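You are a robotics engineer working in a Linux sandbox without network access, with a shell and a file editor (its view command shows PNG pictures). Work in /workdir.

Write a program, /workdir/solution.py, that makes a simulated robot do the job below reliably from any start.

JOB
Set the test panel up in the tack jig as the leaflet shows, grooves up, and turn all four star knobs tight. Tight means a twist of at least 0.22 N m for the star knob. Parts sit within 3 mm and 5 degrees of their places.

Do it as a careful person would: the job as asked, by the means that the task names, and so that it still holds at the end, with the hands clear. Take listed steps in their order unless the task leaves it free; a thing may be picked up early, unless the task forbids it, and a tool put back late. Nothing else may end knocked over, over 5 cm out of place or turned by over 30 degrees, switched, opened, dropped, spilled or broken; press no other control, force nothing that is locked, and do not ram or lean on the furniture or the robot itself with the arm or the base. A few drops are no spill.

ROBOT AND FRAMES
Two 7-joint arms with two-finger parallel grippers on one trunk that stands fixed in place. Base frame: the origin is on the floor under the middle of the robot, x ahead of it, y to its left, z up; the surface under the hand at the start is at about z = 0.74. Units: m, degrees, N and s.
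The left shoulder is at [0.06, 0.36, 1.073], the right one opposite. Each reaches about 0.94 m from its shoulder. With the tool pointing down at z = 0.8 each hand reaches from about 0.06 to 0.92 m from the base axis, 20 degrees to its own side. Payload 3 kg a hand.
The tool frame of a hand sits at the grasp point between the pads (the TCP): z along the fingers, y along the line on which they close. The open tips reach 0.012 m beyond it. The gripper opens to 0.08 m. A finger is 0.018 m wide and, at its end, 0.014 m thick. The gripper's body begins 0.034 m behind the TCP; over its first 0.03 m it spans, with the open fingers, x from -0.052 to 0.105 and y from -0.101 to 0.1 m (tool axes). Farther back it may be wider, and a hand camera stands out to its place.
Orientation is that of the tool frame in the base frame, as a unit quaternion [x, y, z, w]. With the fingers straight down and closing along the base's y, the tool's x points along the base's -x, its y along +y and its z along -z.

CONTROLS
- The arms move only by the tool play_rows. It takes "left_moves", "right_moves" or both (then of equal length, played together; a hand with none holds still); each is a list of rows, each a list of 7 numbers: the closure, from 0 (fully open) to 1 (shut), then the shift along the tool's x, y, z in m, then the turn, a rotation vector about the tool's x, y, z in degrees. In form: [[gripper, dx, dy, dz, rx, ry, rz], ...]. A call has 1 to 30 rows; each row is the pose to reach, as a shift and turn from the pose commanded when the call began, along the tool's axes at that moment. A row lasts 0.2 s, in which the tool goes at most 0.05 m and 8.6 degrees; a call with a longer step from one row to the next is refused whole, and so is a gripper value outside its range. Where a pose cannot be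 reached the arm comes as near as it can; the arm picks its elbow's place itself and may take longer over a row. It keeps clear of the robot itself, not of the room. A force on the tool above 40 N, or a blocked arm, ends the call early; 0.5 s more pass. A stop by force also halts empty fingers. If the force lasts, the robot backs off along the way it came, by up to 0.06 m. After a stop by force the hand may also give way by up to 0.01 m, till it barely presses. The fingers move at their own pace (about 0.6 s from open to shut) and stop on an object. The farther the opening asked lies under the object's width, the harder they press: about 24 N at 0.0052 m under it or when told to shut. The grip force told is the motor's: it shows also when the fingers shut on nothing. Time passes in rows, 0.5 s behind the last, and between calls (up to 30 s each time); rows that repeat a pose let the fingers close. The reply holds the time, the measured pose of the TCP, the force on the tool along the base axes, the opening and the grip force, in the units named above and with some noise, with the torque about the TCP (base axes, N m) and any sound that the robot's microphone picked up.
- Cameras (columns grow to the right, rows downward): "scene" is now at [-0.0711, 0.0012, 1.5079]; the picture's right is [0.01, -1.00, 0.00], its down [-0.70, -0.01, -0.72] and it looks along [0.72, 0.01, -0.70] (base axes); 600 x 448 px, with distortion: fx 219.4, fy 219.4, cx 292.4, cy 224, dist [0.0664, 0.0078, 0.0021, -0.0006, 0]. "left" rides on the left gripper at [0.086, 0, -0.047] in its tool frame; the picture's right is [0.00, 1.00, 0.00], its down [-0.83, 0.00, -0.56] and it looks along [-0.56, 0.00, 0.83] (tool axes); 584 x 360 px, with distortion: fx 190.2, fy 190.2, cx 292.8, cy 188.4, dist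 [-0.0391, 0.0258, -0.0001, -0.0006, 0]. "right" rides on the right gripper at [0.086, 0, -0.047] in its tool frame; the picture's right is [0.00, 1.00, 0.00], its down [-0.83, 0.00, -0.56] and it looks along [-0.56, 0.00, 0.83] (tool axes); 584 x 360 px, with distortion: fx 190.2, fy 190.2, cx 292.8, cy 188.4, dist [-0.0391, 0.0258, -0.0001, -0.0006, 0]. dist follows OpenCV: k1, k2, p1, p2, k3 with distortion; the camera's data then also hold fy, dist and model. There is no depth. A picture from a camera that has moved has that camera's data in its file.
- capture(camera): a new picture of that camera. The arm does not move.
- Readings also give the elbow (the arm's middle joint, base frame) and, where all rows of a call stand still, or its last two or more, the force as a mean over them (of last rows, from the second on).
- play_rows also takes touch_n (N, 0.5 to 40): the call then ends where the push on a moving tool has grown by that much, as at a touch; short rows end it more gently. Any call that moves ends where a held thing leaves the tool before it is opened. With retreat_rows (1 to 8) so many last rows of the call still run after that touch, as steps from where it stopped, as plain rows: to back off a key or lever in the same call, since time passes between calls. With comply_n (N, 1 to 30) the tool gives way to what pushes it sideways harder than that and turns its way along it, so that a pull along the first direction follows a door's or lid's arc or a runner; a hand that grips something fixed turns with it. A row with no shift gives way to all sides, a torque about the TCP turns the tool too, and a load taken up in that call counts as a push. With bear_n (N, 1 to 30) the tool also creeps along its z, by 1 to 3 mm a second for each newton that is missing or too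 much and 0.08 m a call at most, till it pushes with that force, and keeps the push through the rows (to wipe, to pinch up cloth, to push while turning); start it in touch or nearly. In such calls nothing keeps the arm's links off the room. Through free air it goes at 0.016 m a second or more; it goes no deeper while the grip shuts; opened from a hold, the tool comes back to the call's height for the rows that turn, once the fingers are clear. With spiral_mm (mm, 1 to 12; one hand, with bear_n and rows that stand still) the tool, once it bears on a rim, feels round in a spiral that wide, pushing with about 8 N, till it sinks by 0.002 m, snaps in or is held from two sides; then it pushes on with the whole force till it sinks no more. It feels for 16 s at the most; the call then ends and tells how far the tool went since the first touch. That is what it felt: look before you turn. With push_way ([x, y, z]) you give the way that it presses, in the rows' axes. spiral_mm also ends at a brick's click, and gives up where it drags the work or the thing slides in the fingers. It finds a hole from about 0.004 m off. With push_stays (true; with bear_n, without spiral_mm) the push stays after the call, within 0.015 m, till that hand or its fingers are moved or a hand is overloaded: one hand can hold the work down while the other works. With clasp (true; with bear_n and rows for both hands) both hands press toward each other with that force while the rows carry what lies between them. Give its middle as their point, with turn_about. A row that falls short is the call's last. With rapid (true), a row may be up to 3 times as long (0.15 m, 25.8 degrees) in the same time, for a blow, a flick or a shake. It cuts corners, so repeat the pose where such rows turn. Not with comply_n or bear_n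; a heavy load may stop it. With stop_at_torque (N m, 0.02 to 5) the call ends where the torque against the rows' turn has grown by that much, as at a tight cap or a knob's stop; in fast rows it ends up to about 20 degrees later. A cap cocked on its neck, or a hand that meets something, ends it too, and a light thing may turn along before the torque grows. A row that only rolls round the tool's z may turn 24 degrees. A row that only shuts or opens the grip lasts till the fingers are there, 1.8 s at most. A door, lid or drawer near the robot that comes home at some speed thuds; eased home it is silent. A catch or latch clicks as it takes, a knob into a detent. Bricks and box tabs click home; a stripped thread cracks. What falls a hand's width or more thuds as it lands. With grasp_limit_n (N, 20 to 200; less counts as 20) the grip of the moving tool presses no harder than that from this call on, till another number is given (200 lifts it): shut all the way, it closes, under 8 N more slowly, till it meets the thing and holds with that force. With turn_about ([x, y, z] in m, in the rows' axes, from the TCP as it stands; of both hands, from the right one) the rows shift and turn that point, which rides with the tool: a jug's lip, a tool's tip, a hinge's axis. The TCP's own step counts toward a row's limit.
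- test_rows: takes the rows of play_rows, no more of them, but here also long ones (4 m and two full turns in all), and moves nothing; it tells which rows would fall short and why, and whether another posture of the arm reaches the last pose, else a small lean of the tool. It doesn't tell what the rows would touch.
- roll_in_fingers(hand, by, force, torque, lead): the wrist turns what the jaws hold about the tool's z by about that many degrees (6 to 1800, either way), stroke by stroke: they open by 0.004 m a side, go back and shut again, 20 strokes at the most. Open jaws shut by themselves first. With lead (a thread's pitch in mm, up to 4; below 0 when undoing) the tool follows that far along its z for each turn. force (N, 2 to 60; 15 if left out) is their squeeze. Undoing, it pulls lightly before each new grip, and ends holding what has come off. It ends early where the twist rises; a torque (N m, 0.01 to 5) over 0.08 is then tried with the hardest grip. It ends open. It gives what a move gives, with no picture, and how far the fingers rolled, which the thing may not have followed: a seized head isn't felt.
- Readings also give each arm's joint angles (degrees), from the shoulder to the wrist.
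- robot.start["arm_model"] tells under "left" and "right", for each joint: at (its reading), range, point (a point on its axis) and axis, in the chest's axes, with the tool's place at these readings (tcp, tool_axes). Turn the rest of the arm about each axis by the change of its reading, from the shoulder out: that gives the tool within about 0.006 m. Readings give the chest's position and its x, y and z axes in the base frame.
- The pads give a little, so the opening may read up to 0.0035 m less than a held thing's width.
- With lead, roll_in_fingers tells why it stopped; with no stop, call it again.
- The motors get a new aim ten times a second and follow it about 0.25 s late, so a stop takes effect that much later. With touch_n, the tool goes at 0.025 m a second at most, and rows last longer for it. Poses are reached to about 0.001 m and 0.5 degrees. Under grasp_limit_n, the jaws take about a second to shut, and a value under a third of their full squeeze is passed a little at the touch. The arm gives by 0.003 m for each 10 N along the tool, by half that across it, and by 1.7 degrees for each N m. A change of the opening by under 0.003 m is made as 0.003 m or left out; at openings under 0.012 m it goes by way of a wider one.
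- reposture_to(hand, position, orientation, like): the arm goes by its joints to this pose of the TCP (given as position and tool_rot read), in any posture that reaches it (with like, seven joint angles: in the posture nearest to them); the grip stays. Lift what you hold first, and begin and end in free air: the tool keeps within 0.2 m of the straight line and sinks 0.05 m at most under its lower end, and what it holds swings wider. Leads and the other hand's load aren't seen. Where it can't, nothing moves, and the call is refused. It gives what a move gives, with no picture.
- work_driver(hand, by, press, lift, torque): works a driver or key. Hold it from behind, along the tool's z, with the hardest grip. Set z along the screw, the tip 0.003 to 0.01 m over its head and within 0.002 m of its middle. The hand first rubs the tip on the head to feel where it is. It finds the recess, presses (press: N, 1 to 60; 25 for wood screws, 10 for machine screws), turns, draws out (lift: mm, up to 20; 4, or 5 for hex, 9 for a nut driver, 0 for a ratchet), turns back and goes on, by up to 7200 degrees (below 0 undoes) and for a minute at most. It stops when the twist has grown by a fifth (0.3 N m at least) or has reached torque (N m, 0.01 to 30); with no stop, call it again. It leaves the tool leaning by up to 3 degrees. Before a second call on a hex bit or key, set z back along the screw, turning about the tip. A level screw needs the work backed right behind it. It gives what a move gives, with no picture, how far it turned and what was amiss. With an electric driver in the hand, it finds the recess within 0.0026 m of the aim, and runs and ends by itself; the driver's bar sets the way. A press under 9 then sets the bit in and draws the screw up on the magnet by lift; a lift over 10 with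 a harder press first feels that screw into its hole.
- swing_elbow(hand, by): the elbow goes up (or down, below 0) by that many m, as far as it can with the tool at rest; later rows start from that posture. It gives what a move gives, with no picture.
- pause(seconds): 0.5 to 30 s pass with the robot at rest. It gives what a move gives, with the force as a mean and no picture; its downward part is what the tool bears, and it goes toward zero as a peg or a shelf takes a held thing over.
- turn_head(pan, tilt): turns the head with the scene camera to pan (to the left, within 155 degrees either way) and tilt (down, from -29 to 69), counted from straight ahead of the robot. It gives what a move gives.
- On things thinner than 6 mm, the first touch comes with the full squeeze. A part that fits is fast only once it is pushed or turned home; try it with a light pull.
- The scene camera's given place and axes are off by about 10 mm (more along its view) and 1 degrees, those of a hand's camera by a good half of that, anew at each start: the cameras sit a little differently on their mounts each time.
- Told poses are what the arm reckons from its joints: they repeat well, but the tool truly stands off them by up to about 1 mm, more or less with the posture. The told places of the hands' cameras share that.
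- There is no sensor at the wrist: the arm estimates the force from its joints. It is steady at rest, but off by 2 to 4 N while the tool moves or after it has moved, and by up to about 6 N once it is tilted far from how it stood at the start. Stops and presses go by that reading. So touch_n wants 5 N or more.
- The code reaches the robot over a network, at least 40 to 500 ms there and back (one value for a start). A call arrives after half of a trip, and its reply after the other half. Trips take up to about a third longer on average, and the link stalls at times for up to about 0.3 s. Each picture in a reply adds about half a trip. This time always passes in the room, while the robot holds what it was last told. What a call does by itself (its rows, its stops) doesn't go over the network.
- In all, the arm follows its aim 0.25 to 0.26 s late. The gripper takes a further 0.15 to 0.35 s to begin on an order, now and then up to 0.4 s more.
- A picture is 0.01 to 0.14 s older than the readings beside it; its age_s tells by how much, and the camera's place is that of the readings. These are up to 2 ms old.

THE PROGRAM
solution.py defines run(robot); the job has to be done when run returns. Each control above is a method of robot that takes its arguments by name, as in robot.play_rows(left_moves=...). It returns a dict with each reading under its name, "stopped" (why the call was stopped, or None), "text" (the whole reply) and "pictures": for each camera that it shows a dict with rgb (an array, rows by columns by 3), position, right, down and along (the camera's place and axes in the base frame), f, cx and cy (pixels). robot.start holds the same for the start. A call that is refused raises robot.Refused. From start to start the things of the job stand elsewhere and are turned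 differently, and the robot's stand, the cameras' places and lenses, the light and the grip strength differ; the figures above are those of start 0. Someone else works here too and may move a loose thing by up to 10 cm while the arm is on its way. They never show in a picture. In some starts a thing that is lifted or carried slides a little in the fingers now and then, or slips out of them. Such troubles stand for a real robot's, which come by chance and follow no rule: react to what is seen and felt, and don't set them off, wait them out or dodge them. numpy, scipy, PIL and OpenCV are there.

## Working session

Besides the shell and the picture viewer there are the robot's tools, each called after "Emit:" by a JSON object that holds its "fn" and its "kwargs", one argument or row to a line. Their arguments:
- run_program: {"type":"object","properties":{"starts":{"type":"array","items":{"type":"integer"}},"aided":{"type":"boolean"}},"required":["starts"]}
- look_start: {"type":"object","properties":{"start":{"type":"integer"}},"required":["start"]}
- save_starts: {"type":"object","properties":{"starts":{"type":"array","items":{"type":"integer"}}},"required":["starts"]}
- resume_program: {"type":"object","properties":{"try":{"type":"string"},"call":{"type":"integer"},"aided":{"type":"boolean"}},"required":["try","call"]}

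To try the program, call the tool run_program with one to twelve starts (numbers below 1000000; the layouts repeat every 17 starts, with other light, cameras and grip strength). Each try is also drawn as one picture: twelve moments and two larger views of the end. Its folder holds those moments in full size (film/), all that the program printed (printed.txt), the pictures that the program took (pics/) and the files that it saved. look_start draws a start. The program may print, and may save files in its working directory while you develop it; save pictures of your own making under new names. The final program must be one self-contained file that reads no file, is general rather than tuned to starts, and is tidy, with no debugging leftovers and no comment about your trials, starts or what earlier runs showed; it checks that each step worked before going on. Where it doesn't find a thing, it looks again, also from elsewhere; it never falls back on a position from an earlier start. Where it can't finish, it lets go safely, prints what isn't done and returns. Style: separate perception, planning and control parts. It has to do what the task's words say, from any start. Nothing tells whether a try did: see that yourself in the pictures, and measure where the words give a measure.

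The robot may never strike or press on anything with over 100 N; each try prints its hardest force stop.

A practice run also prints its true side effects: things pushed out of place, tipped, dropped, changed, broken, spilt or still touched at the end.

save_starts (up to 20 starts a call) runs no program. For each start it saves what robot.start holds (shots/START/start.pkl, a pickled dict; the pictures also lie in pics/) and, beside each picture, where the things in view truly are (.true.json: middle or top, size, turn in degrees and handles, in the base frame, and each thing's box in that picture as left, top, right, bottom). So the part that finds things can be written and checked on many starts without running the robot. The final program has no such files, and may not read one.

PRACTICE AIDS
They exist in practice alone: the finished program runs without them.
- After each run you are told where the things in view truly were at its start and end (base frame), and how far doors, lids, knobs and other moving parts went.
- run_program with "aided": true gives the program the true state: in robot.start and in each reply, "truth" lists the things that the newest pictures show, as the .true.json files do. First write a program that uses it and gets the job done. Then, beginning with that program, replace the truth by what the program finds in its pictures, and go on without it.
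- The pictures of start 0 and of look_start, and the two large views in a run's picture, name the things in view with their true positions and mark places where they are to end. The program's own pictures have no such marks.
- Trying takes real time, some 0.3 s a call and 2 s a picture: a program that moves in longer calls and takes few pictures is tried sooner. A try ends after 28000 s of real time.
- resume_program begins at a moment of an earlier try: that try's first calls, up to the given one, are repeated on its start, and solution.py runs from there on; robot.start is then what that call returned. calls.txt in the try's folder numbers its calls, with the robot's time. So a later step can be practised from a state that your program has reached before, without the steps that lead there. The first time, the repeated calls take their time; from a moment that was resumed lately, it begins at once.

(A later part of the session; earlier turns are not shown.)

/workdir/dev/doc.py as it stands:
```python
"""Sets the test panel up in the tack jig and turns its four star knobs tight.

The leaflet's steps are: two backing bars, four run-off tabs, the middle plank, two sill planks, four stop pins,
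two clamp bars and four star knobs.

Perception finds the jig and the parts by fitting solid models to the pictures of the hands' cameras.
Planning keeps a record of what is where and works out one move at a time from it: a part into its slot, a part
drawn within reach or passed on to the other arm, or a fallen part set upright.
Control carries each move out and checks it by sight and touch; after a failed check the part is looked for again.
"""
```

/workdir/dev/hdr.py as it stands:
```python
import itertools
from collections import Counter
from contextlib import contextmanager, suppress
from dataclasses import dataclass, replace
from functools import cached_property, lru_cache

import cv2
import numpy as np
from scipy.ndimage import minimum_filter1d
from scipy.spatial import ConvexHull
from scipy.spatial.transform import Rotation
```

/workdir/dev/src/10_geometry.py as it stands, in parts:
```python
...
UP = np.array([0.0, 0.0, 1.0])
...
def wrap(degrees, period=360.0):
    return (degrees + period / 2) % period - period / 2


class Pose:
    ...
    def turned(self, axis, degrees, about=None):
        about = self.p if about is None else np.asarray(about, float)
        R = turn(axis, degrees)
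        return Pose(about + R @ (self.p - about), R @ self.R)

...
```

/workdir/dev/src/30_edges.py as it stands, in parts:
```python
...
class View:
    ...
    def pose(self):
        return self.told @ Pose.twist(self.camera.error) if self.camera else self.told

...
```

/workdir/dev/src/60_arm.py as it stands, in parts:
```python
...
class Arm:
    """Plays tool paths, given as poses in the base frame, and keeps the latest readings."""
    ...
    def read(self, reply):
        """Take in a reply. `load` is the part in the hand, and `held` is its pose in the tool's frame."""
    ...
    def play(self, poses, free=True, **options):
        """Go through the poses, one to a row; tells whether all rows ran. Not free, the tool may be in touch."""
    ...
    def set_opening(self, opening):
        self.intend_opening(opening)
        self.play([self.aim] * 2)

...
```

```bash
cd /workdir; cat dev/fr.py; grep -n "class Arm" -A230 solution.py | sed -n 1,260p
```

```text
# pictures of a run of the final build
from lib import *
import sys
from PIL import Image
class Film:
    def __init__(s,run):
        s.dir=glob.glob(f'/workdir/runs/{run}*')[0]
        s.names=[os.path.basename(f)[:-4] for f in sorted(glob.glob(s.dir+'/pics/*.png')) if not os.path.basename(f).startswith('000')]
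        caps=[int(l.split()[0]) for l in open(s.dir+'/calls.txt') if 'capture' in l]
        assert len(caps)==len(s.names),(len(caps),len(s.names))
        s.by=dict(zip(caps,s.names)); s.caps=caps
        s.cams={}; s.jig_for={}
        for side in ('left','right'):
            cam=s.cams[side]=HandCamera(TOLD)
            v=s.view([c for c in caps if side in s.by[c]][0])
            grid=np.meshgrid(np.arange(0.58,0.92,0.01),np.arange(-0.5,0.5,0.01),[0.74]); spots=np.stack(grid,-1).reshape(-1,3)
            cam.table_tone=np.median(v.sample(v.project(spots[v.shows(spots)]),v.tone),axis=0)
            s.jig_for[side]=calibrate([s.view(c) for c in [c for c in caps if side in s.by[c]][1:5]],Pose((.755,.05,.76)))
    def view(s,c,opening=0.08):
        n=s.by[c]; p=json.load(open(f'{s.dir}/pics/{n}.json')); p['rgb']=np.array(Image.open(f'{s.dir}/pics/{n}.png'))[...,:3]
        v=View(p,s.cams[n.split('_')[1]],opening); v.call=c; v.side=n.split('_')[1]; return v
if __name__=='__main__':
    f=Film(sys.argv[1]); print({k:D(v) for k,v in f.jig_for.items()})
    ims=[]
    for c in f.caps:
        if int(sys.argv[2])<=c<=int(sys.argv[3]):
            im=np.ascontiguousarray(f.view(c).rgb[::-1,::-1]); cv2.putText(im,f'{c} {f.by[c]}',(5,15),0,.5,(255,255,0)); ims.append(im)
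    save(ims,3)
2096:class Arm:
2097-    """Plays tool paths, given as poses in the base frame, and keeps the latest readings."""
2098-
2099-    def __init__(self, robot, side):
2100-        self.robot, self.side, self.reach = robot, side, Reach(robot.start, side)
2101-        self.camera = None
2102-        self.load, self.held = None, None
2103-        self.read(robot.start)
2104-        self.aim = self.pose
2105-        self.closure = 1 - min(self.opening / MAX_OPENING, 1.0)
2106-        self.easy_posture = robot.start[side + "_joint angles"]
2107-
2108-    def read(self, reply):
2109-        """Take in a reply. `load` is the part in the hand, and `held` is its pose in the tool's frame."""
2110-        self.pose = reading_pose(reply, self.side)
2111-        self.torque = np.array(reply[self.side + "_torque"], float)
2112-        self.opening = float(reply[self.side + "_opening"])
2113-        self.is_wound_up = np.abs(reply[self.side + "_joint angles"][:3]).max() > 75
2114-        self.stopped = reply.get("stopped") or ""
2115-        if self.load:
2116-            self.load.pose = self.pose @ self.held
2117-            if self.opening < 0.006 or "left the tool" in self.stopped:
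2118-                name, self.load, self.aim = self.load.kind.name, None, self.pose
2119-                raise Setback(f"the {name} slipped out of the fingers")
2120-
2121-    def call(self, control, **arguments):
2122-        try:
2123-            reply = getattr(self.robot, control)(**arguments)
2124-        except self.robot.Refused as refusal:
2125-            raise Setback(f"the {self.side} arm refused a move: {refusal}") from None
2126-        self.read(reply)
2127-        return reply
2128-
2129-    def first_look(self, table_z):
2130-        """A picture at rest, which also tells where the camera is said to sit and what the table top looks like."""
2131-        picture = self.robot.capture(camera=self.side)["pictures"][self.side]
2132-        self.camera = HandCamera(self.pose.inv() @ camera_pose(picture))
2133-        view = View(picture, self.camera, self.opening)
2134-        grid = np.meshgrid(np.arange(0.58, 0.92, 0.01), np.arange(-0.5, 0.5, 0.01), [table_z])
2135-        spots = np.stack(grid, -1).reshape(-1, 3)
2136-        self.camera.table_tone = np.median(view.sample(view.project(spots[view.shows(spots)]), view.tone), axis=0)
2137-        return view
2138-
2139-    def look(self):
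2140-        picture = self.robot.capture(camera=self.side)["pictures"][self.side]
2141-        return View(picture, self.camera, self.opening)
2142-
2143-    def play(self, poses, free=True, **options):
2144-        """Go through the poses, one to a row; tells whether all rows ran. Not free, the tool may be in touch."""
2145-        poses = list(poses)
2146-        while poses:
2147-            count = 1
2148-            while count < min(len(poses), 30) and self.aim.angle_to(poses[count]) < 150:
2149-                count += 1
2150-            steps = [self.aim.inv() @ pose for pose in poses[:count]]
2151-            rows = [[self.closure, *step.p.tolist(), *Rotation.from_matrix(step.R).as_rotvec(degrees=True).tolist()]
2152-                    for step in steps]
2153-            self.call("play_rows", **{self.side + "_moves": rows}, **options)
2154-            self.aim, poses = poses[count - 1], poses[count:]
2155-            astray = np.linalg.norm(self.aim.p - self.pose.p) > (0.005 if free and not poses else 0.012)
2156-            if self.stopped or astray or self.aim.angle_to(self.pose) > 4:
2157-                self.aim = self.pose
2158-                return False
2159-            if free:
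2160-                self.aim = self.aim.toward(self.pose, 0.3)
2161-        return True
2162-
2163-    def move(self, *goals, step=0.04, rest=1, **options):
2164-        """Go to each goal in turn along straight lines, and rest at the last."""
2165-        poses, start = [], self.aim
2166-        for goal in goals:
2167-            poses += self.reach.between(start, goal, step)
2168-            start = goal
2169-        return self.play(poses + [start] * rest, **options)
2170-
2171-    def rise(self, by, rest=0):
2172-        self.move(self.reach.drawn_in(self.aim.raised(by), self.reach.LEAST_SPARE - 0.002), step=0.02, rest=rest)
2173-
2174-    def lower(self, tool, force=7, beyond=0.004):
2175-        """Go down to the tool pose, or a little beyond, till something is touched; gives how far above it that was."""
2176-        self.move(tool.raised(-beyond), step=0.003, rest=0, touch_n=force, free=False)
2177-        return self.pose.p[2] - tool.p[2]
2178-
2179-    def press(self, poses, force, **options):
2180-        """Go through the poses while bearing down with this force."""
2181-        self.play(poses, free=False, bear_n=force, push_way=(-UP @ self.aim.R).tolist(), **options)
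2182-        self.aim = self.pose
2183-
2184-    def settle(self, pose):
2185-        """Go to a pose nearby after a push or pull; the second go takes out what the arm had given way."""
2186-        for _ in range(2):
2187-            self.aim = self.pose
2188-            self.move(pose, rest=2)
2189-
2190-    def intend_opening(self, opening):
2191-        """Have the fingers go to this opening during the next move."""
2192-        self.closure = float(np.clip(1 - opening / MAX_OPENING, 0, 1))
2193-
2194-    def set_opening(self, opening):
2195-        self.intend_opening(opening)
2196-        self.play([self.aim] * 2)
2197-
2198-    def let_go(self, opening):
2199-        self.load, self.aim = None, self.pose
2200-        self.set_opening(opening)
2201-        self.rise(0.06, rest=2)
2202-
2203-    def lay_down(self, table_z):
2204-        """Lower the load onto whatever lies under it, and let it go."""
2205-        self.lower(self.aim.raised(table_z - self.load.pose(self.load.kind.model.corners)[:, 2].min()))
2206-        self.let_go(self.opening + 0.012)
2207-
2208-    def roll(self, degrees, **options):
2209-        """Turn what is between the fingers stroke by stroke; gives the degrees rolled, and ends with them open."""
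2210-        reply = self.call("roll_in_fingers", hand=self.side, by=min(degrees, 1800), force=15, **options)
2211-        self.aim = self.pose
2212-        self.intend_opening(self.opening)
2213-        return abs(reply.get("fingers rolled") or 0.0)
2214-
2215-    def unwind(self, pose):
2216-        """Go to a pose in free air by the joints, into a posture like the one at the start."""
2217-        self.call("reposture_to", hand=self.side, position=pose.p.tolist(),
2218-                  orientation=Rotation.from_matrix(pose.R).as_quat().tolist(), like=list(self.easy_posture))
2219-        self.aim = self.pose
2220-
2221-
2222-class Crew:
2223-    """The two arms over the bench: one works while the other waits aside."""
2224-
2225-    def __init__(self, robot):
2226-        self.arms = {side: Arm(robot, side) for side in ("left", "right")}
2227-        self.busy = set(self.arms)
2228-        self.bench = None
2229-
2230-    def use(self, side):
2231-        """The arm on this side, with the other one out of its way."""
2232-        for other in self.busy - {side}:
2233-            self.park(self.arms[other])
2234-        self.busy.add(side)
2235-        return self.arms[side]
2236-
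2237-    @staticmethod
2238-    def waiting_pose(arm):
2239-        return hand_pose((0.64, arm.reach.sign * 0.54, NOMINAL_TABLE_Z + 0.19))
2240-
2241-    def park(self, arm):
2242-        arm.intend_opening(MAX_OPENING)
2243-        self.travel(arm, self.waiting_pose(arm))
2244-        if arm.is_wound_up:
2245-            arm.unwind(self.waiting_pose(arm).raised(0.04))
2246-        self.busy.discard(arm.side)
2247-
2248-    def stand_down(self):
2249-        """Leave both hands empty and clear of the bench."""
2250-        for arm in [self.arms[side] for side in sorted(self.busy)]:
2251-            with suppress(Setback):
2252-                if arm.load:
2253-                    arm.lay_down(self.bench.table_z)
2254-            with suppress(Setback):
2255-                self.park(arm)
2256-
2257-    def travel(self, arm, goal):
2258-        """Up, over whatever lies in the way, and down to the goal. A load is carried low and gently."""
2259-        for attempt in range(2 if arm.load else 3):
2260-            if attempt == 2:
2261-                arm.rise(max(NOMINAL_TABLE_Z + 0.27 - arm.pose.p[2], 0.01), rest=2)
2262-                arm.unwind(self.waiting_pose(arm).raised(0.04))
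2263-            if arm.move(*self.way(arm, goal, 0.02 * (attempt > 0)), goal, step=0.025 if arm.load else 0.04, rest=2):
2264-                return
2265-        arm.reach.failed.append(goal)
2266-        raise Setback(f"the {arm.side} arm didn't get where it was to go")
2267-
2268-    def way(self, arm, goal, extra):
2269-        """Waypoints that keep the hand and its load clear of all that is known, and higher if a thing is missing."""
2270-        if not self.bench:
2271-            return []
2272-        bench, body = self.bench, gripper_model(round(arm.opening, 2)).cloud[::3]
2273-        if not arm.load:
2274-            return bench.obstacles().route(arm.reach, arm.aim, goal, body, extra + (0.055 if bench.missing else 0.02))
2275-        body = np.vstack([body[body[:, 2] > -0.11], arm.held(arm.load.kind.model.cloud[::2])])
2276-        detours = bench.detours(arm.load.kind, arm.aim.p, goal.p)
2277-        return bench.obstacles(arm.load).route(arm.reach, arm.aim, goal, body, extra + 0.012, detours, bench.peril)
2278-
2279-    def picture_from(self, arm, pose):
2280-        self.travel(arm, pose)
2281-        return arm.look()
2282-
2283-    def pictures_from(self, arm, poses):
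2284-        """Pictures from those of the poses that the arm gets to."""
2285-        views = []
2286-        for pose in poses:
2287-            with suppress(Setback):
2288-                views.append(self.picture_from(arm, pose))
2289-        return views
2290-
2291-
2292-# ======================================================================
2293-# Control: looking for things
2294-# ======================================================================
2295-
2296-PARTS = {BACKING: 2, TAB: 4, MIDDLE: 1, SILL: 2, PIN: 4, CLAMP: 2, KNOB: 4, RACK: 1}
2297-
2298-
2299-class Scout:
2300-    """Moves the hands' cameras about and keeps the bench up to date with what they show."""
2301-
2302-    def __init__(self, crew):
2303-        self.crew = crew
2304-        self.bench = None
2305-        self.jig_for = {}
2306-
2307-    def get_bearings(self):
2308-        """Find the jig, fit each hand's camera to it, and find the parts. `jig_for` is the jig as each arm has it."""
2309-        views, rough = [], None
2310-        for x, y, height, lean in ((0.62, 0.27, 0.28, -15), (0.70, 0.20, 0.24, -5), (0.60, 0.36, 0.32, -20)):
2311-            for arm in self.crew.arms.values():
2312-                arm.move(hand_pose((x, arm.reach.sign * y, NOMINAL_TABLE_Z + height), 0, lean), rest=2)
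2313-                views.append(arm.look() if arm.camera else arm.first_look(NOMINAL_TABLE_Z))
2314-            rough = find_jig(views, NOMINAL_TABLE_Z)
2315-            if rough:
2316-                break
2317-        else:
2318-            raise Setback("the jig wasn't found")
2319-        for side in self.crew.arms:
2320-            arm = self.crew.use(side)
2321-            rough = self.jig_for[side] = self.measure_jig(arm, rough)
2322-            poses = [hand_pose((x, arm.reach.sign * y, rough.p[2] + 0.17), arm.reach.sign * yaw, lean)
2323-                     for x, y, yaw, lean in ((0.78, 0.36, -90, -5), (0.80, 0.30, 0, 0), (0.64, 0.30, 0, -15))]
2324-            views += self.crew.pictures_from(arm, poses)
2325-        jig = self.jig_for["left"].toward(self.jig_for["right"], 0.5)
2326-        top = TopView(views, (0.45, -0.62), (1.05, 0.62))
```

```bash
cd /workdir; grep -n "roll_in_fingers\|capture" runs/054_start135/calls.txt | cut -c1-200 | awk -F: '{print $2}' | tail -75 | tr '\n' ';'; echo; cd dev; python fr.py 054_start135 480 720
```

```text
368 1115.6 s capture;375 1128.3 s capture;383 1210.6 s roll_in_fingers;385 1276.7 s roll_in_fingers;389 1282.8 s capture;391 1287.8 s capture;393 1292.8 s capture;395 1298.4 s capture;397 1304.1 s capture;400 1313.6 s capture;406 1329.4 s capture;412 1341.7 s capture;414 1346.7 s capture;416 1352.3 s capture;418 1358.1 s capture;420 1369.3 s capture;422 1375.0 s capture;424 1380.6 s capture;426 1385.6 s capture;428 1394.2 s capture;434 1409.2 s capture;442 1492.8 s roll_in_fingers;444 1558.1 s roll_in_fingers;448 1564.4 s capture;450 1569.2 s capture;452 1574.3 s capture;454 1579.9 s capture;456 1585.7 s capture;460 1600.8 s capture;480 1685.0 s roll_in_fingers;485 1694.2 s capture;497 1715.2 s capture;517 1781.9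 s roll_in_fingers;522 1790.2 s capture;545 1833.3 s capture;565 1944.1 s roll_in_fingers;567 1981.0 s roll_in_fingers;572 1990.1 s capture;592 2055.1 s roll_in_fingers;597 2065.6 s capture;617 2109.2 s roll_in_fingers;622 2116.7 s capture;642 2159.7 s roll_in_fingers;647 2168.7 s capture;667 2211.2 s roll_in_fingers;672 2220.6 s capture;692 2262.4 s roll_in_fingers;697 2270.6 s capture;717 2313.4 s roll_in_fingers;722 2322.3 s capture;742 2363.9 s roll_in_fingers;747 2372.3 s capture;767 2415.5 s roll_in_fingers;772 2423.9 s capture;792 2466.5 s roll_in_fingers;797 2475.7 s capture;817 2517.4 s roll_in_fingers;822 2524.9 s capture;842 2568.1 s roll_in_fingers;847 2576.2 s capture;867 2618.4 s roll_in_fingers;872 2627.3 s capture;892 2669.9 s roll_in_fingers;897 2678.1 s capture;917 2720.6 s roll_in_fingers;922 2728.3 s capture;942 2770.6 s roll_in_fingers;947 2779.1 s capture;967 2821.1 s roll_in_fingers;972 2830.1 s capture;992 2874.7 s roll_in_fingers;997 2882.7 s capture;1017 2925.4 s roll_in_fingers;1022 2933.1 s capture;1042 2975.8 s roll_in_fingers;
{'left': '[755.1, 50.5, 761.0] [0.0, 0.0, 0.0]', 'right': '[755.2, 49.8, 759.4] [0.0, 0.0, 0.1]'}
```

View /workdir/v/m.png

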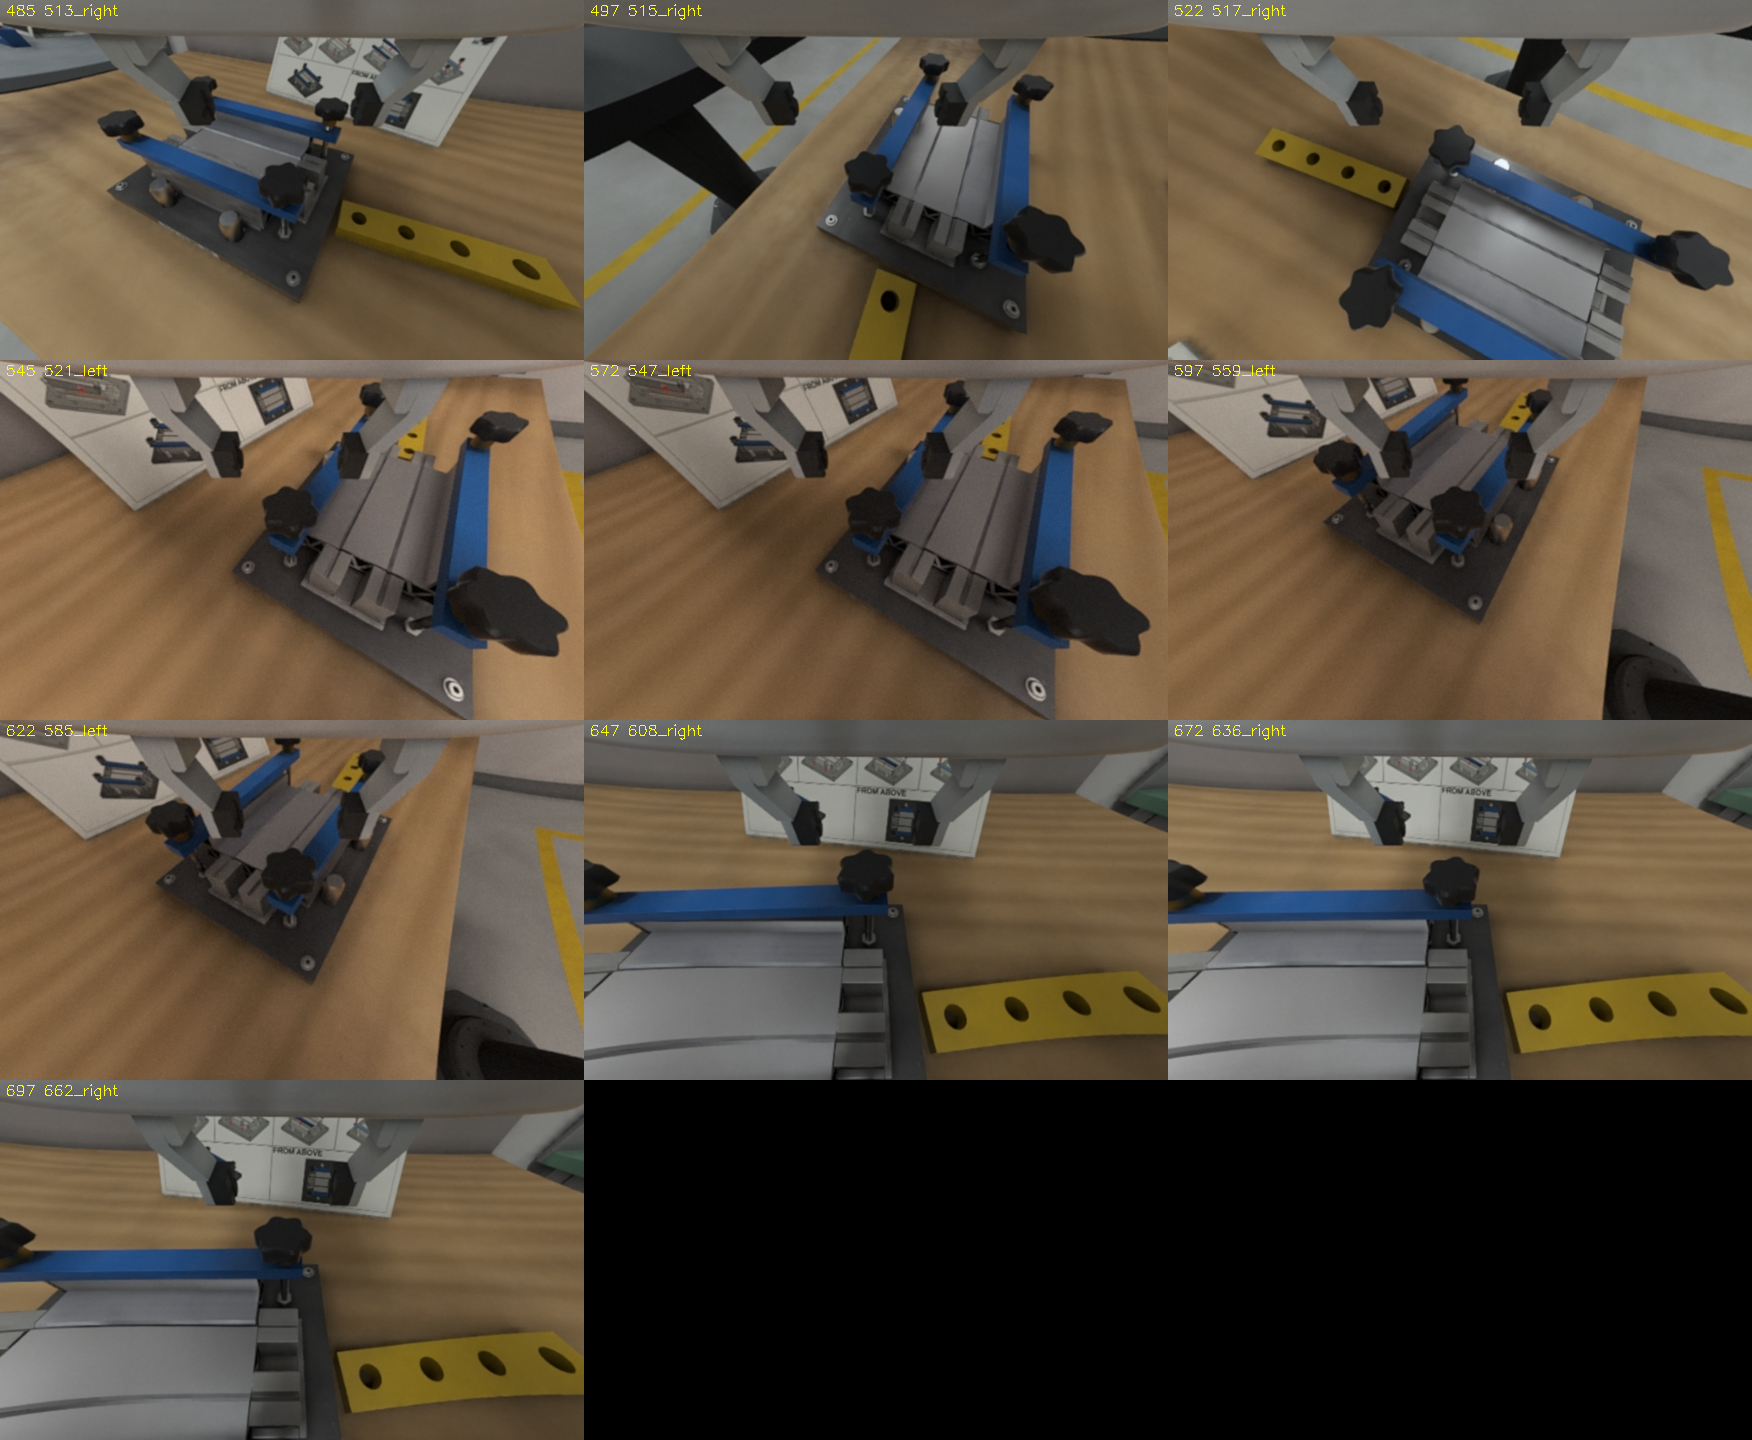

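```bash
cd /workdir; ls runs/054_start135/pics/*.png | xargs -n1 basename | sort -n | tail -32 | tr '\n' ' '; echo; grep -c capture runs/054_start135/calls.txt; sed -n 440,650p runs/054_start135/calls.txt | tr '\n' ';' | sed 's/ s play_rows//g'; echo; ls dev/*.py | tr '\n' ' '; cat dev/build.py; grep -n "def knob_stand" -A32 solution.py; grep -n "PROOF_TWIST =" -B2 -A2 solution.py
```

```text
484_right.png 486_right.png 492_right.png 508_right.png 510_right.png 513_right.png 515_right.png 517_right.png 521_left.png 547_left.png 559_left.png 585_left.png 608_right.png 636_right.png 662_right.png 687_right.png 713_right.png 738_right.png 763_right.png 789_right.png 814_right.png 840_right.png 865_right.png 890_right.png 916_right.png 941_right.png 967_right.png 992_right.png 1017_right.png 1043_right.png 1068_right.png 1093_right.png 
145
440 1424.2;441 1425.8;442 1492.8 s roll_in_fingers;443 1494.1;444 1558.1 s roll_in_fingers;445 1559.5;446 1561.2;447 1563.8;448 1564.4 s capture;449 1568.8;450 1569.2 s capture;451 1573.8;452 1574.3 s capture;453 1579.4;454 1579.9 s capture;455 1585.3;456 1585.7 s capture;457 1592.0;458 1595.5;459 1600.3;460 1600.8 s capture;461 1604.2;462 1606.4;463 1607.8;464 1609.1;465 1610.4;466 1611.8;467 1613.1;468 1614.5;469 1615.8;470 1617.2;471 1618.6;472 1620.0;473 1621.3;474 1622.6;475 1624.0;476 1625.4;477 1626.8;478 1628.2;479 1630.3;480 1685.0 s roll_in_fingers;481 1686.3;482 1687.7;483 1690.0;484 1693.8;485 1694.2 s capture;486 1697.6;487 1699.3;488 1700.7;489 1702.0;490 1703.3;491 1704.6;492 1706.1;493 1707.9;494 1709.2;495 1711.7;496 1714.8;497 1715.2 s capture;498 1718.6;499 1720.4;500 1721.8;501 1723.1;502 1724.4;503 1725.7;504 1727.1;505 1728.4;506 1729.9;507 1731.3;508 1732.7;509 1734.1;510 1735.5;511 1736.8;512 1738.2;513 1739.7;514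 1741.0;515 1742.3;516 1744.0;517 1781.9 s roll_in_fingers;518 1783.3;519 1784.7;520 1787.1;521 1789.7;522 1790.2 s capture;523 1793.6;524 1795.8;525 1797.2;526 1798.5;527 1799.8;528 1801.2;529 1802.6;530 1804.0;531 1805.4;532 1806.8;533 1808.1;534 1809.4;535 1810.8;536 1812.1;537 1813.6;538 1814.9;539 1816.3;540 1818.4;541 1819.8;542 1822.4;543 1827.5;544 1832.9;545 1833.3 s capture;546 1836.7;547 1838.5;548 1839.8;549 1841.1;550 1842.5;551 1843.8;552 1845.2;553 1846.6;554 1848.0;555 1849.5;556 1850.8;557 1852.2;558 1853.6;559 1854.9;560 1856.2;561 1857.5;562 1858.9;563 1860.2;564 1862.0;565 1944.1 s roll_in_fingers;566 1945.4;567 1981.0 s roll_in_fingers;568 1982.3;569 1983.6;570 1986.2;571 1989.7;572 1990.1 s capture;573 1993.5;574 1995.8;575 1997.1;576 1998.5;577 1999.8;578 2001.2;579 2002.5;580 2003.8;581 2005.1;582 2006.5;583 2007.8;584 2009.1;585 2010.5;586 2011.8;587 2013.2;588 2014.6;589 2015.9;590 2017.3;591 2018.9;592 2055.1 s roll_in_fingers;593 2056.6;594 2058.0;595 2060.5;596 2065.1;597 2065.6 s capture;598 2069.0;599 2071.3;600 2072.6;601 2074.1;602 2075.4;603 2076.7;604 2078.2;605 2079.6;606 2081.1;607 2082.4;608 2083.8;609 2085.2;610 2086.6;611 2087.9;612 2089.2;613 2090.6;614 2092.0;615 2093.4;616 2095.1;617 2109.2 s roll_in_fingers;618 2110.6;619 2111.9;620 2114.3;621 2116.2;622 2116.7 s capture;623 2120.1;624 2122.5;625 2123.9;626 2125.2;627 2126.6;628 2128.0;629 2129.3;630 2130.8;631 2132.1;632 2133.4;633 2134.8;634 2136.2;635 2137.6;636 2138.9;637 2140.2;638 2141.6;639 2142.9;640 2144.2;641 2145.9;642 2159.7 s roll_in_fingers;643 2161.1;644 2162.4;645 2165.0;646 2168.2;647 2168.7 s capture;648 2172.1;649 2173.9;650 2175.2;
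dev/base.py dev/build.py dev/cal0.py dev/doc.py dev/ed.py dev/final.py dev/fitjig.py dev/fr.py dev/geo.py dev/hdr.py dev/ld.py dev/lib.py dev/mont.py dev/rl.py dev/t_bk.py dev/t_bk2.py dev/t_c1.py dev/t_c2.py dev/t_cal.py dev/t_cal2.py dev/t_cal3.py dev/t_cal4.py dev/t_col.py dev/t_d0.py dev/t_d1.py dev/t_d2.py dev/t_dbg.py dev/t_drop.py dev/t_f1.py dev/t_f2.py dev/t_f3.py dev/t_find.py dev/t_free.py dev/t_g1.py dev/t_g2.py dev/t_g3.py dev/t_g4.py dev/t_h0.py dev/t_h1.py dev/t_h2.py dev/t_h3.py dev/t_h4.py dev/t_h5.py dev/t_h6.py dev/t_h7.py dev/t_h8.py dev/t_hid.py dev/t_id.py dev/t_ins.py dev/t_k1.py dev/t_k2.py dev/t_k3.py dev/t_k9.py dev/t_kn.py dev/t_kn2.py dev/t_leaf.py dev/t_low.py dev/t_m.py dev/t_map.py dev/t_mask.py dev/t_mc.py dev/t_mc2.py dev/t_p10.py dev/t_p2.py dev/t_p3.py dev/t_p4.py dev/t_p5.py dev/t_p6.py dev/t_p7.py dev/t_p8.py dev/t_p9.py dev/t_perch.py dev/t_pin.py dev/t_plan.py dev/t_r1.py dev/t_r2.py dev/t_r3.py dev/t_r4.py dev/t_roll.py dev/t_s1.py dev/t_short.py dev/t_sit.py dev/t_slot.py dev/t_st.py dev/t_tmp.py dev/t_tr.py dev/t_v.py dev/tidy1.py dev/wrap.py dev/x_collect.py dev/x_dev.py dev/x_exp.py dev/x_exp2.py dev/x_stress.py import sys,glob,os
here=os.path.dirname(os.path.abspath(__file__))
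parts=[open(here+'/doc.py').read().rstrip()+'\n\n' if os.path.exists(here+'/doc.py') else '',open(here+'/hdr.py').read().rstrip()]
s=parts[0]+parts[1]
for f in sorted(glob.glob(here+'/src/*.py'))+sys.argv[1:]: s+='\n\n\n'+open(f).read().strip()
open('/workdir/solution.py','w').write(s+'\n')
compile(s,'solution.py','exec')
1842:    def knob_stand(self, slot):
1843-        """The arm and its stand for turning a knob that is on its stud, as upright as its reach allows."""
1844-        obstacles, options = self.obstacles(self.fitted[slot]), alike(KNOB, self.jig.pose @ slot.place)
1845-        stands = [(grip, side, best_stand(reach, grip, options, obstacles, (0.009,), 0.05))
1846-                  for grip in grips(KNOB) for side, reach in self.reaches.items()]
1847-        rows = [(3 * grip.cost + stand.cost, side, stand) for grip, side, stand in stands if stand]
1848-        return min(rows, key=lambda row: row[0])[1:] if rows else (None, None)
1849-
1850-    def has_room(self, kind, pose, obstacles, gap, border=0.012):
1851-        """Whether a part could stand at this pose, with this gap to all else and this border to the table's edge."""
1852-        if self.inset(pose([(a * kind.half[0], b * kind.half[1], 0) for a in SIGNS for b in SIGNS])).min() < border:
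1853-            return False
1854-        local = pose.inv()(obstacles.near(pose.p, 0.2))
1855-        return not (np.abs(local[local[:, 2] > 0.002, :2]) < kind.half + gap).all(1).any()
1856-
1857-    def free_spots(self, thing, sides, count):
1858-        """Free poses on the table, the roomy ones first: before the jig for both arms, or beside it for one."""
1859-        obstacles, spots = self.obstacles(thing), []
1860-        wanted = (-0.17, 0) if len(sides) == 2 else (-0.06, self.reaches[sides[0]].sign * 0.27)
1861-        offsets = sorted(itertools.product(np.arange(-0.2, 0.08, 0.015), np.arange(-0.51, 0.52, 0.03)),
1862-                         key=lambda offset: np.linalg.norm(np.subtract(offset, wanted)))
1863-        poses = [self.jig.pose @ Pose((*offset, -PLATE_THICKNESS)) for offset in offsets]
1864-        poses = [pose for pose in poses
1865-                 if all(self.reaches[side].spare(hand_pose(pose.p + UP * 0.02)) > 0.03 for side in sides)]
1866-        for gap in (0.035, 0.02) if len(sides) == 2 else (0.06, 0.035, 0.02):
1867-            roomy = (pose for pose in poses if all(np.linalg.norm(pose.p - spot.p) > 0.028 for spot in spots)
1868-                     and self.has_room(thing.kind, pose, obstacles, gap, 0.012 if len(sides) == 2 else gap))
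1869-            for pose in itertools.islice(roomy, count):
1870-                spots.append(pose)
1871-        return spots
1872-
1873-    def next_move(self, slot):
1874-        """The next move toward filling this slot, or None. Parts that are astray are seen to first."""
2477-
2478-PITCH = 0.00125
2479:PROOF_TWIST = 0.5
2480-SEATED = 0.0012
2481-MOST_SLIDE = 0.0085
```

```bash
cd /workdir; for r in runs/054_start1*; do echo $r $(wc -l < $r/calls.txt) $(grep -c roll_in $r/calls.txt); done; for r in runs/053_start1* runs/040*; do echo $r $(wc -l < $r/calls.txt) $(grep -c roll_in $r/calls.txt); done; cat runs/054_start141/printed.txt; cat dev/x_dev.py | head -80
```

```text
runs/054_start132 632 12
runs/054_start133 644 12
runs/054_start134 716 15
runs/054_start135 1046 29
runs/054_start136 707 12
runs/054_start137 862 19
runs/054_start138 683 13
runs/054_start139 647 12
runs/054_start140 651 12
runs/054_start141 803 17
runs/054_start142 693 14
runs/054_start143 710 12
runs/053_start120 638 12
runs/053_start121 659 12
runs/053_start122 787 13
runs/053_start123 666 12
runs/053_start124 687 12
runs/053_start125 608 12
runs/053_start126 708 15
runs/053_start127 706 13
runs/053_start128 675 14
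runs/053_start129 666 12
runs/053_start130 678 14
runs/053_start131 704 12
runs/040_start100 670 14
runs/040_start101 610 12
runs/040_start102 714 13
runs/040_start103 658 13
runs/040_start104 755 14
runs/040_start105 669 12
runs/040_start106 752 13
runs/040_start107 726 15
runs/040_start96 772 13
runs/040_start97 817 0
runs/040_start98 711 14
runs/040_start99 637 12
Setback: the backing bar slipped out of the fingers
Setback: the clamp bar slipped out of the fingers
Setback: the far right star knob doesn't come up tight
The panel is set up and all four knobs are tight.
# ---- development harness
import pickle,time,traceback,os
KINDS={k.name:k for k in (BACKING,TAB,MIDDLE,SILL,PIN,CLAMP,KNOB,RACK,JIG)}
LOG=[]; VIEWS=[]; LINES=[]; CALLS=[0]; TRUTH=[None]
def plain(x):
    if isinstance(x,Pose): return ('Pose',x.p.copy(),x.R.copy())
    if isinstance(x,Kind): return ('Kind',x.name)
    if isinstance(x,Model): return ('Model',[k.name for k in KINDS.values() if k.model is x][0])
    if isinstance(x,Thing): return ('Thing',x.kind.name,plain(x.pose),x.score,x.sure)
    if isinstance(x,View): return ('View',x.number)
    if isinstance(x,(list,tuple)): return [plain(y) for y in x]
    if isinstance(x,dict): return {(k.name if hasattr(k,'name') else k):plain(v) for k,v in x.items()}
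    if isinstance(x,(int,float,str,np.ndarray,np.generic,type(None))): return x
    return None
def rich(x):
    if isinstance(x,tuple):
        if x[0]=='Pose': return Pose(x[1],x[2])
        if x[0]=='Kind': return KINDS[x[1]]
        if x[0]=='Thing': return Thing(KINDS[x[1]],rich(x[2]),*x[3:])
    if isinstance(x,list): return [rich(y) for y in x]
    if isinstance(x,dict): return {k:rich(v) for k,v in x.items()}
    return x
def note(*a):
    LINES.append(f'[{CALLS[0]}] '+' '.join(str(x) for x in a)); open('notes.txt','a').write(LINES[-1]+'\n')
HELD=[None]
def note_held(h): HELD[0]=h
def M(v): return np.round(np.asarray(v)*1000,1).tolist()
def D(pose): return f"{M(pose.p)} {np.round(Rotation.from_matrix(pose.R).as_rotvec(degrees=True),1).tolist()}"
_init=View.__init__
def _view_init(self,picture,camera=None,opening=0.08):
    _init(self,picture,camera,opening); self.number=len(VIEWS); VIEWS.append((dict(picture),camera,opening,CALLS[0]))
View.__init__=_view_init
_binit=Bench.__init__
def _bench_init(self,r,j,o): _binit(self,r,j,o); self.outline=o
Bench.__init__=_bench_init
_read=Arm.read
def _arm_read(self,reply): self.force=np.array(reply[self.side+'_force'],float); _read(self,reply)
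Arm.read=_arm_read
DEPTH=[0]
def traced(f):
    def g(*a,**k):
        args=plain(a); DEPTH[0]+=1
        try: r=f(*a,**k)
        finally: DEPTH[0]-=1
        if not DEPTH[0]: LOG.append((f.__name__,CALLS[0],args,plain(k),plain(r),TRUTH[0]))
        return r
    return g
for _n in ('fit_upright','find_held','fit_jig','find_parts','calibrate','refit','identify','end_shows','best_fit'):
    if _n in globals(): globals()[_n]=traced(globals()[_n])
class Spy:
    def __init__(s,r): s.r=r; s.start=r.start; s.Refused=r.Refused
    def __getattr__(s,n):
        def call(**k):
            CALLS[0]+=1; rep=getattr(s.r,n)(**k)
            if rep.get('truth'): TRUTH[0]=rep['truth']
            if n=='test_rows': open('trace.txt','a').write(f'[{CALLS[0]}] test {rep.get("text")}\n')
            elif n!='capture':
                sd='left' if 'left_moves' in k or k.get('hand')=='left' else 'right'
                o={a:b for a,b in k.items() if 'moves' not in a}
                snd=[l for l in rep.get('text','').split('\n') if 'ound' in l or 'heard' in l]
                open('trace.txt','a').write(f"[{CALLS[0]}] t={rep['time_s']} {n} {sd} n={len(k.get(sd+'_moves',[]))} {o} p={M(rep[sd+'_position'])} F={rep[sd+'_force']} T={rep[sd+'_torque']} open={rep[sd+'_opening']} grip={rep[sd+'_grip_force']} j={[round(x) for x in rep[sd+'_joint angles']]} stop={rep.get('stopped')} {snd}\n")
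            if 'time_s' in rep: CLOCK[0]=rep['time_s']
            return rep
        return call
def truth_near(kind,pose):
    best=None
    for t in TRUTH[0] or []:
        if t['name']==kind.name:
            d=np.array(t['centre'])-pose(kind.middle)
            if best is None or np.linalg.norm(d)<np.linalg.norm(best[0]): best=(d,t)
    return f"true {M(best[0])} yaw {wrap(best[1]['yaw']+90-pose.yaw,min(kind.period,180)):.1f} tilt {best[1]['tilt']}" if best else ''
def snapshot(J):
    B=J.scout.bench; C=J.crew
    d=plain(dict(cams={s:(a.camera.told,a.camera.error,a.camera.table_tone) for s,a in C.arms.items()},jig_for=J.scout.jig_for,jig=B.jig.pose,loose=B.loose,missing=B.missing,
        fitted=[(B.slots.index(s),t) for s,t in B.fitted.items()],busy=list(C.busy),outline=B.outline,easy={s:list(a.easy_posture) for s,a in C.arms.items()},failed={s:a.reach.failed for s,a in C.arms.items()}))
    d['start']={k:C.arms['left'].robot.start[k] for k in('chest position','arm_model')}
    SNAPS[CALLS[0]]=d; pickle.dump(SNAPS,open('snaps.pkl','wb'))
SNAPS={}; CLOCK=[0]
def restore(robot,path,call):
    d=pickle.load(open(path,'rb'))[call]; CALLS[0]=call
```

```bash
cd /workdir/dev; cat > x_probe.py <<'EOF'
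def run(robot):
    arm = Arm(robot, "right")
    print(robot.start.get("truth"))
    print(arm.pose.p, Rotation.from_matrix(arm.pose.R).as_quat(), arm.opening, arm.torque, robot.start["right_joint angles"])
EOF
python build.py x_probe.py
```

```text
(no output)
```

Emit:
{"fn": "resume_program", "kwargs": {
  "try": "054_start135",
  "call": 623,
  "aided": true
}}

```text
start 135: the program ran to its end; ended at 2120 s after 0 calls; force stops 0; side effects: none; picture: runs/055_start135/film.png
truly, at the start (base frame, m): stop pin middle [0.746, -0.162, 0.77], turned -83.0 degrees; stop pin middle [0.752, -0.213, 0.77], turned -83.0 degrees; stop pin middle [0.759, -0.265, 0.77], turned -83.0 degrees; stop pin middle [0.765, -0.316, 0.77], turned -83.0 degrees; backing bar middle [0.586, 0.291, 0.747], turned -90.0 degrees; sill plank middle [0.907, 0.369, 0.759], turned -74.0 degrees; clamp bar middle [0.837, -0.276, 0.746], turned -87.0 degrees; backing bar middle [0.627, 0.303, 0.747], turned -92.0 degrees; sill plank middle [0.698, 0.293, 0.759], turned 84.0 degrees; clamp bar middle [0.906, -0.226, 0.746], turned -84.0 degrees; middle plank middle [0.797, 0.347, 0.751], turned -98.0 degrees; run-off tab middle [0.566, -0.101, 0.758], turned -91.0 degrees; run-off tab middle [0.605, -0.158, 0.758], turned -127.0 degrees; run-off tab middle [0.567, -0.242, 0.758], turned -95.0 degrees; run-off tab middle [0.614, -0.355, 0.758], turned -112.0 degrees; star knob middle [0.668, -0.166, 0.753], turned -5.0 degrees
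truly, at the end (base frame, m): stop pin middle [0.839, 0.1, 0.768], turned -47.0 degrees; stop pin middle [0.671, 0.0, 0.768], turned 37.0 degrees; stop pin middle [0.84, 0.0, 0.768], turned 36.0 degrees; stop pin middle [0.67, 0.1, 0.768], turned 46.0 degrees; backing bar middle [0.728, 0.05, 0.767], turned -90.0 degrees; sill plank middle [0.802, 0.05, 0.795], turned -90.0 degrees; clamp bar middle [0.816, 0.05, 0.82], turned -90.0 degrees; backing bar middle [0.782, 0.05, 0.767], turned 90.0 degrees; sill plank middle [0.708, 0.049, 0.794], turned 90.0 degrees; clamp bar middle [0.694, 0.05, 0.819], turned -90.0 degrees; middle plank middle [0.755, 0.049, 0.786], turned -90.0 degrees; run-off tab middle [0.777, 0.146, 0.778], turned 91.0 degrees; run-off tab middle [0.733, -0.046, 0.778], turned 90.0 degrees; run-off tab middle [0.733, 0.146, 0.778], turned 90.0 degrees; run-off tab middle [0.777, -0.046, 0.778], turned 90.0 degrees; star knob middle [0.816, 0.15, 0.837], turned -171.0 degrees
[{'name': 'stop pin', 'centre': [0.839, 0.1, 0.768], 'size': [0.022, 0.022, 0.051], 'yaw': -47.0, 'tilt': 0, 'foot_top_z': [0.742, 0.793]}, {'name': 'stop pin', 'centre': [0.671, 0.0, 0.768], 'size': [0.022, 0.022, 0.051], 'yaw': 37.0, 'tilt': 0, 'foot_top_z': [0.742, 0.793]}, {'name': 'stop pin', 'centre': [0.84, 0.0, 0.768], 'size': [0.022, 0.022, 0.051], 'yaw': 36.0, 'tilt': 0, 'foot_top_z': [0.742, 0.793]}, {'name': 'stop pin', 'centre': [0.67, 0.1, 0.768], 'size': [0.022, 0.022, 0.051], 'yaw': 46.0, 'tilt': 0, 'foot_top_z': [0.742, 0.793]}, {'name': 'backing bar', 'centre': [0.728, 0.05, 0.767], 'size': [0.15, 0.018, 0.015], 'yaw': -90.0, 'tilt': 0, 'foot_top_z': [0.76, 0.775]}, {'name': 'sill plank', 'centre': [0.802, 0.05, 0.795], 'size': [0.16, 0.05, 0.038], 'yaw': -90.0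, 'tilt': 1, 'foot_top_z': [0.775, 0.816]}, {'name': 'clamp bar', 'centre': [0.816, 0.05, 0.82], 'size': [0.23, 0.022, 0.012], 'yaw': -90.0, 'tilt': 1, 'foot_top_z': [0.812, 0.828]}, {'name': 'backing bar', 'centre': [0.782, 0.05, 0.767], 'size': [0.15, 0.018, 0.015], 'yaw': 90.0, 'tilt': 0, 'foot_top_z': [0.76, 0.775]}, {'name': 'sill plank', 'centre': [0.708, 0.049, 0.794], 'size': [0.16, 0.05, 0.038], 'yaw': 90.0, 'tilt': 0, 'foot_top_z': [0.775, 0.814]}, {'name': 'clamp bar', 'centre': [0.694, 0.05, 0.819], 'size': [0.23, 0.022, 0.012], 'yaw': -90.0, 'tilt': 0, 'foot_top_z': [0.813, 0.826]}, {'name': 'middle plank', 'centre': [0.755, 0.049, 0.786], 'size': [0.16, 0.054, 0.022], 'yaw': -90.0, 'tilt': 0, 'foot_top_z': [0.775, 0.797]}, {'name': 'run-off tab', 'centre': [0.777, 0.146, 0.778], 'size': [0.03, 0.026, 0.037], 'yaw': 91.0, 'tilt': 0, 'foot_top_z': [0.76, 0.797]}, {'name': 'run-off tab', 'centre': [0.733, -0.046, 0.778], 'size': [0.03, 0.026, 0.037], 'yaw': 90.0, 'tilt': 0, 'foot_top_z': [0.76, 0.797]}, {'name': 'run-off tab', 'centre': [0.733, 0.146, 0.778], 'size': [0.03, 0.026, 0.037], 'yaw': 90.0, 'tilt': 0, 'foot_top_z': [0.76, 0.797]}, {'name': 'run-off tab', 'centre': [0.777, -0.046, 0.778], 'size': [0.03, 0.026, 0.037], 'yaw': 90.0, 'tilt': 0, 'foot_top_z': [0.76, 0.797]}, {'name': 'star knob', 'centre': [0.816, 0.15, 0.837], 'size': [0.04, 0.035, 0.026], 'yaw': -171.0, 'tilt': 1, 'foot_top_z': [0.824, 0.851]}]
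[ 0.816  -0.0502  0.8508] [ 0.01700437  0.99725633 -0.00200051  0.07201851] 0.0523 [ 0.32 -0.07  0.17] [23.8, 64.5, -1.8, 50.9, -2.4, 57.1, 26.2]
```

```bash
cd /workdir/dev; cat > x_probe.py <<'EOF'
def run(robot):
    arm = Arm(robot, "right")
    axis = np.array((0.8167, -0.0502, 0.83))
    def twist(n, step):
        idle = arm.torque[2]
        arm.set_opening(0.0)
        out = [("shut", round(arm.opening, 4), round(arm.torque[2] - idle, 2))]
        y0 = arm.pose.yaw
        for _ in range(n):
            ok = arm.play([arm.aim.turned(UP, -step, axis)] * 2, free=False)
            out.append((round(wrap(arm.pose.yaw - y0, 360), 1), round(arm.opening * 1000, 1), round(arm.torque[2] - idle, 2)))
        print("idle", idle, out)
    home = arm.pose
    twist(24, 0.8)
    arm.aim = arm.pose
    arm.set_opening(0.052)
    print("open", arm.torque)
    r = robot.roll_in_fingers(hand="right", by=360, force=15, torque=0.35, lead=1.25)
    print(r["text"][:900])
    arm.read(r); arm.aim = arm.pose
    r = robot.roll_in_fingers(hand="right", by=360, force=15, torque=0.6, lead=1.25)
    print(r["text"][:900])
EOF
python build.py x_probe.py
```

```text
(no output)
```

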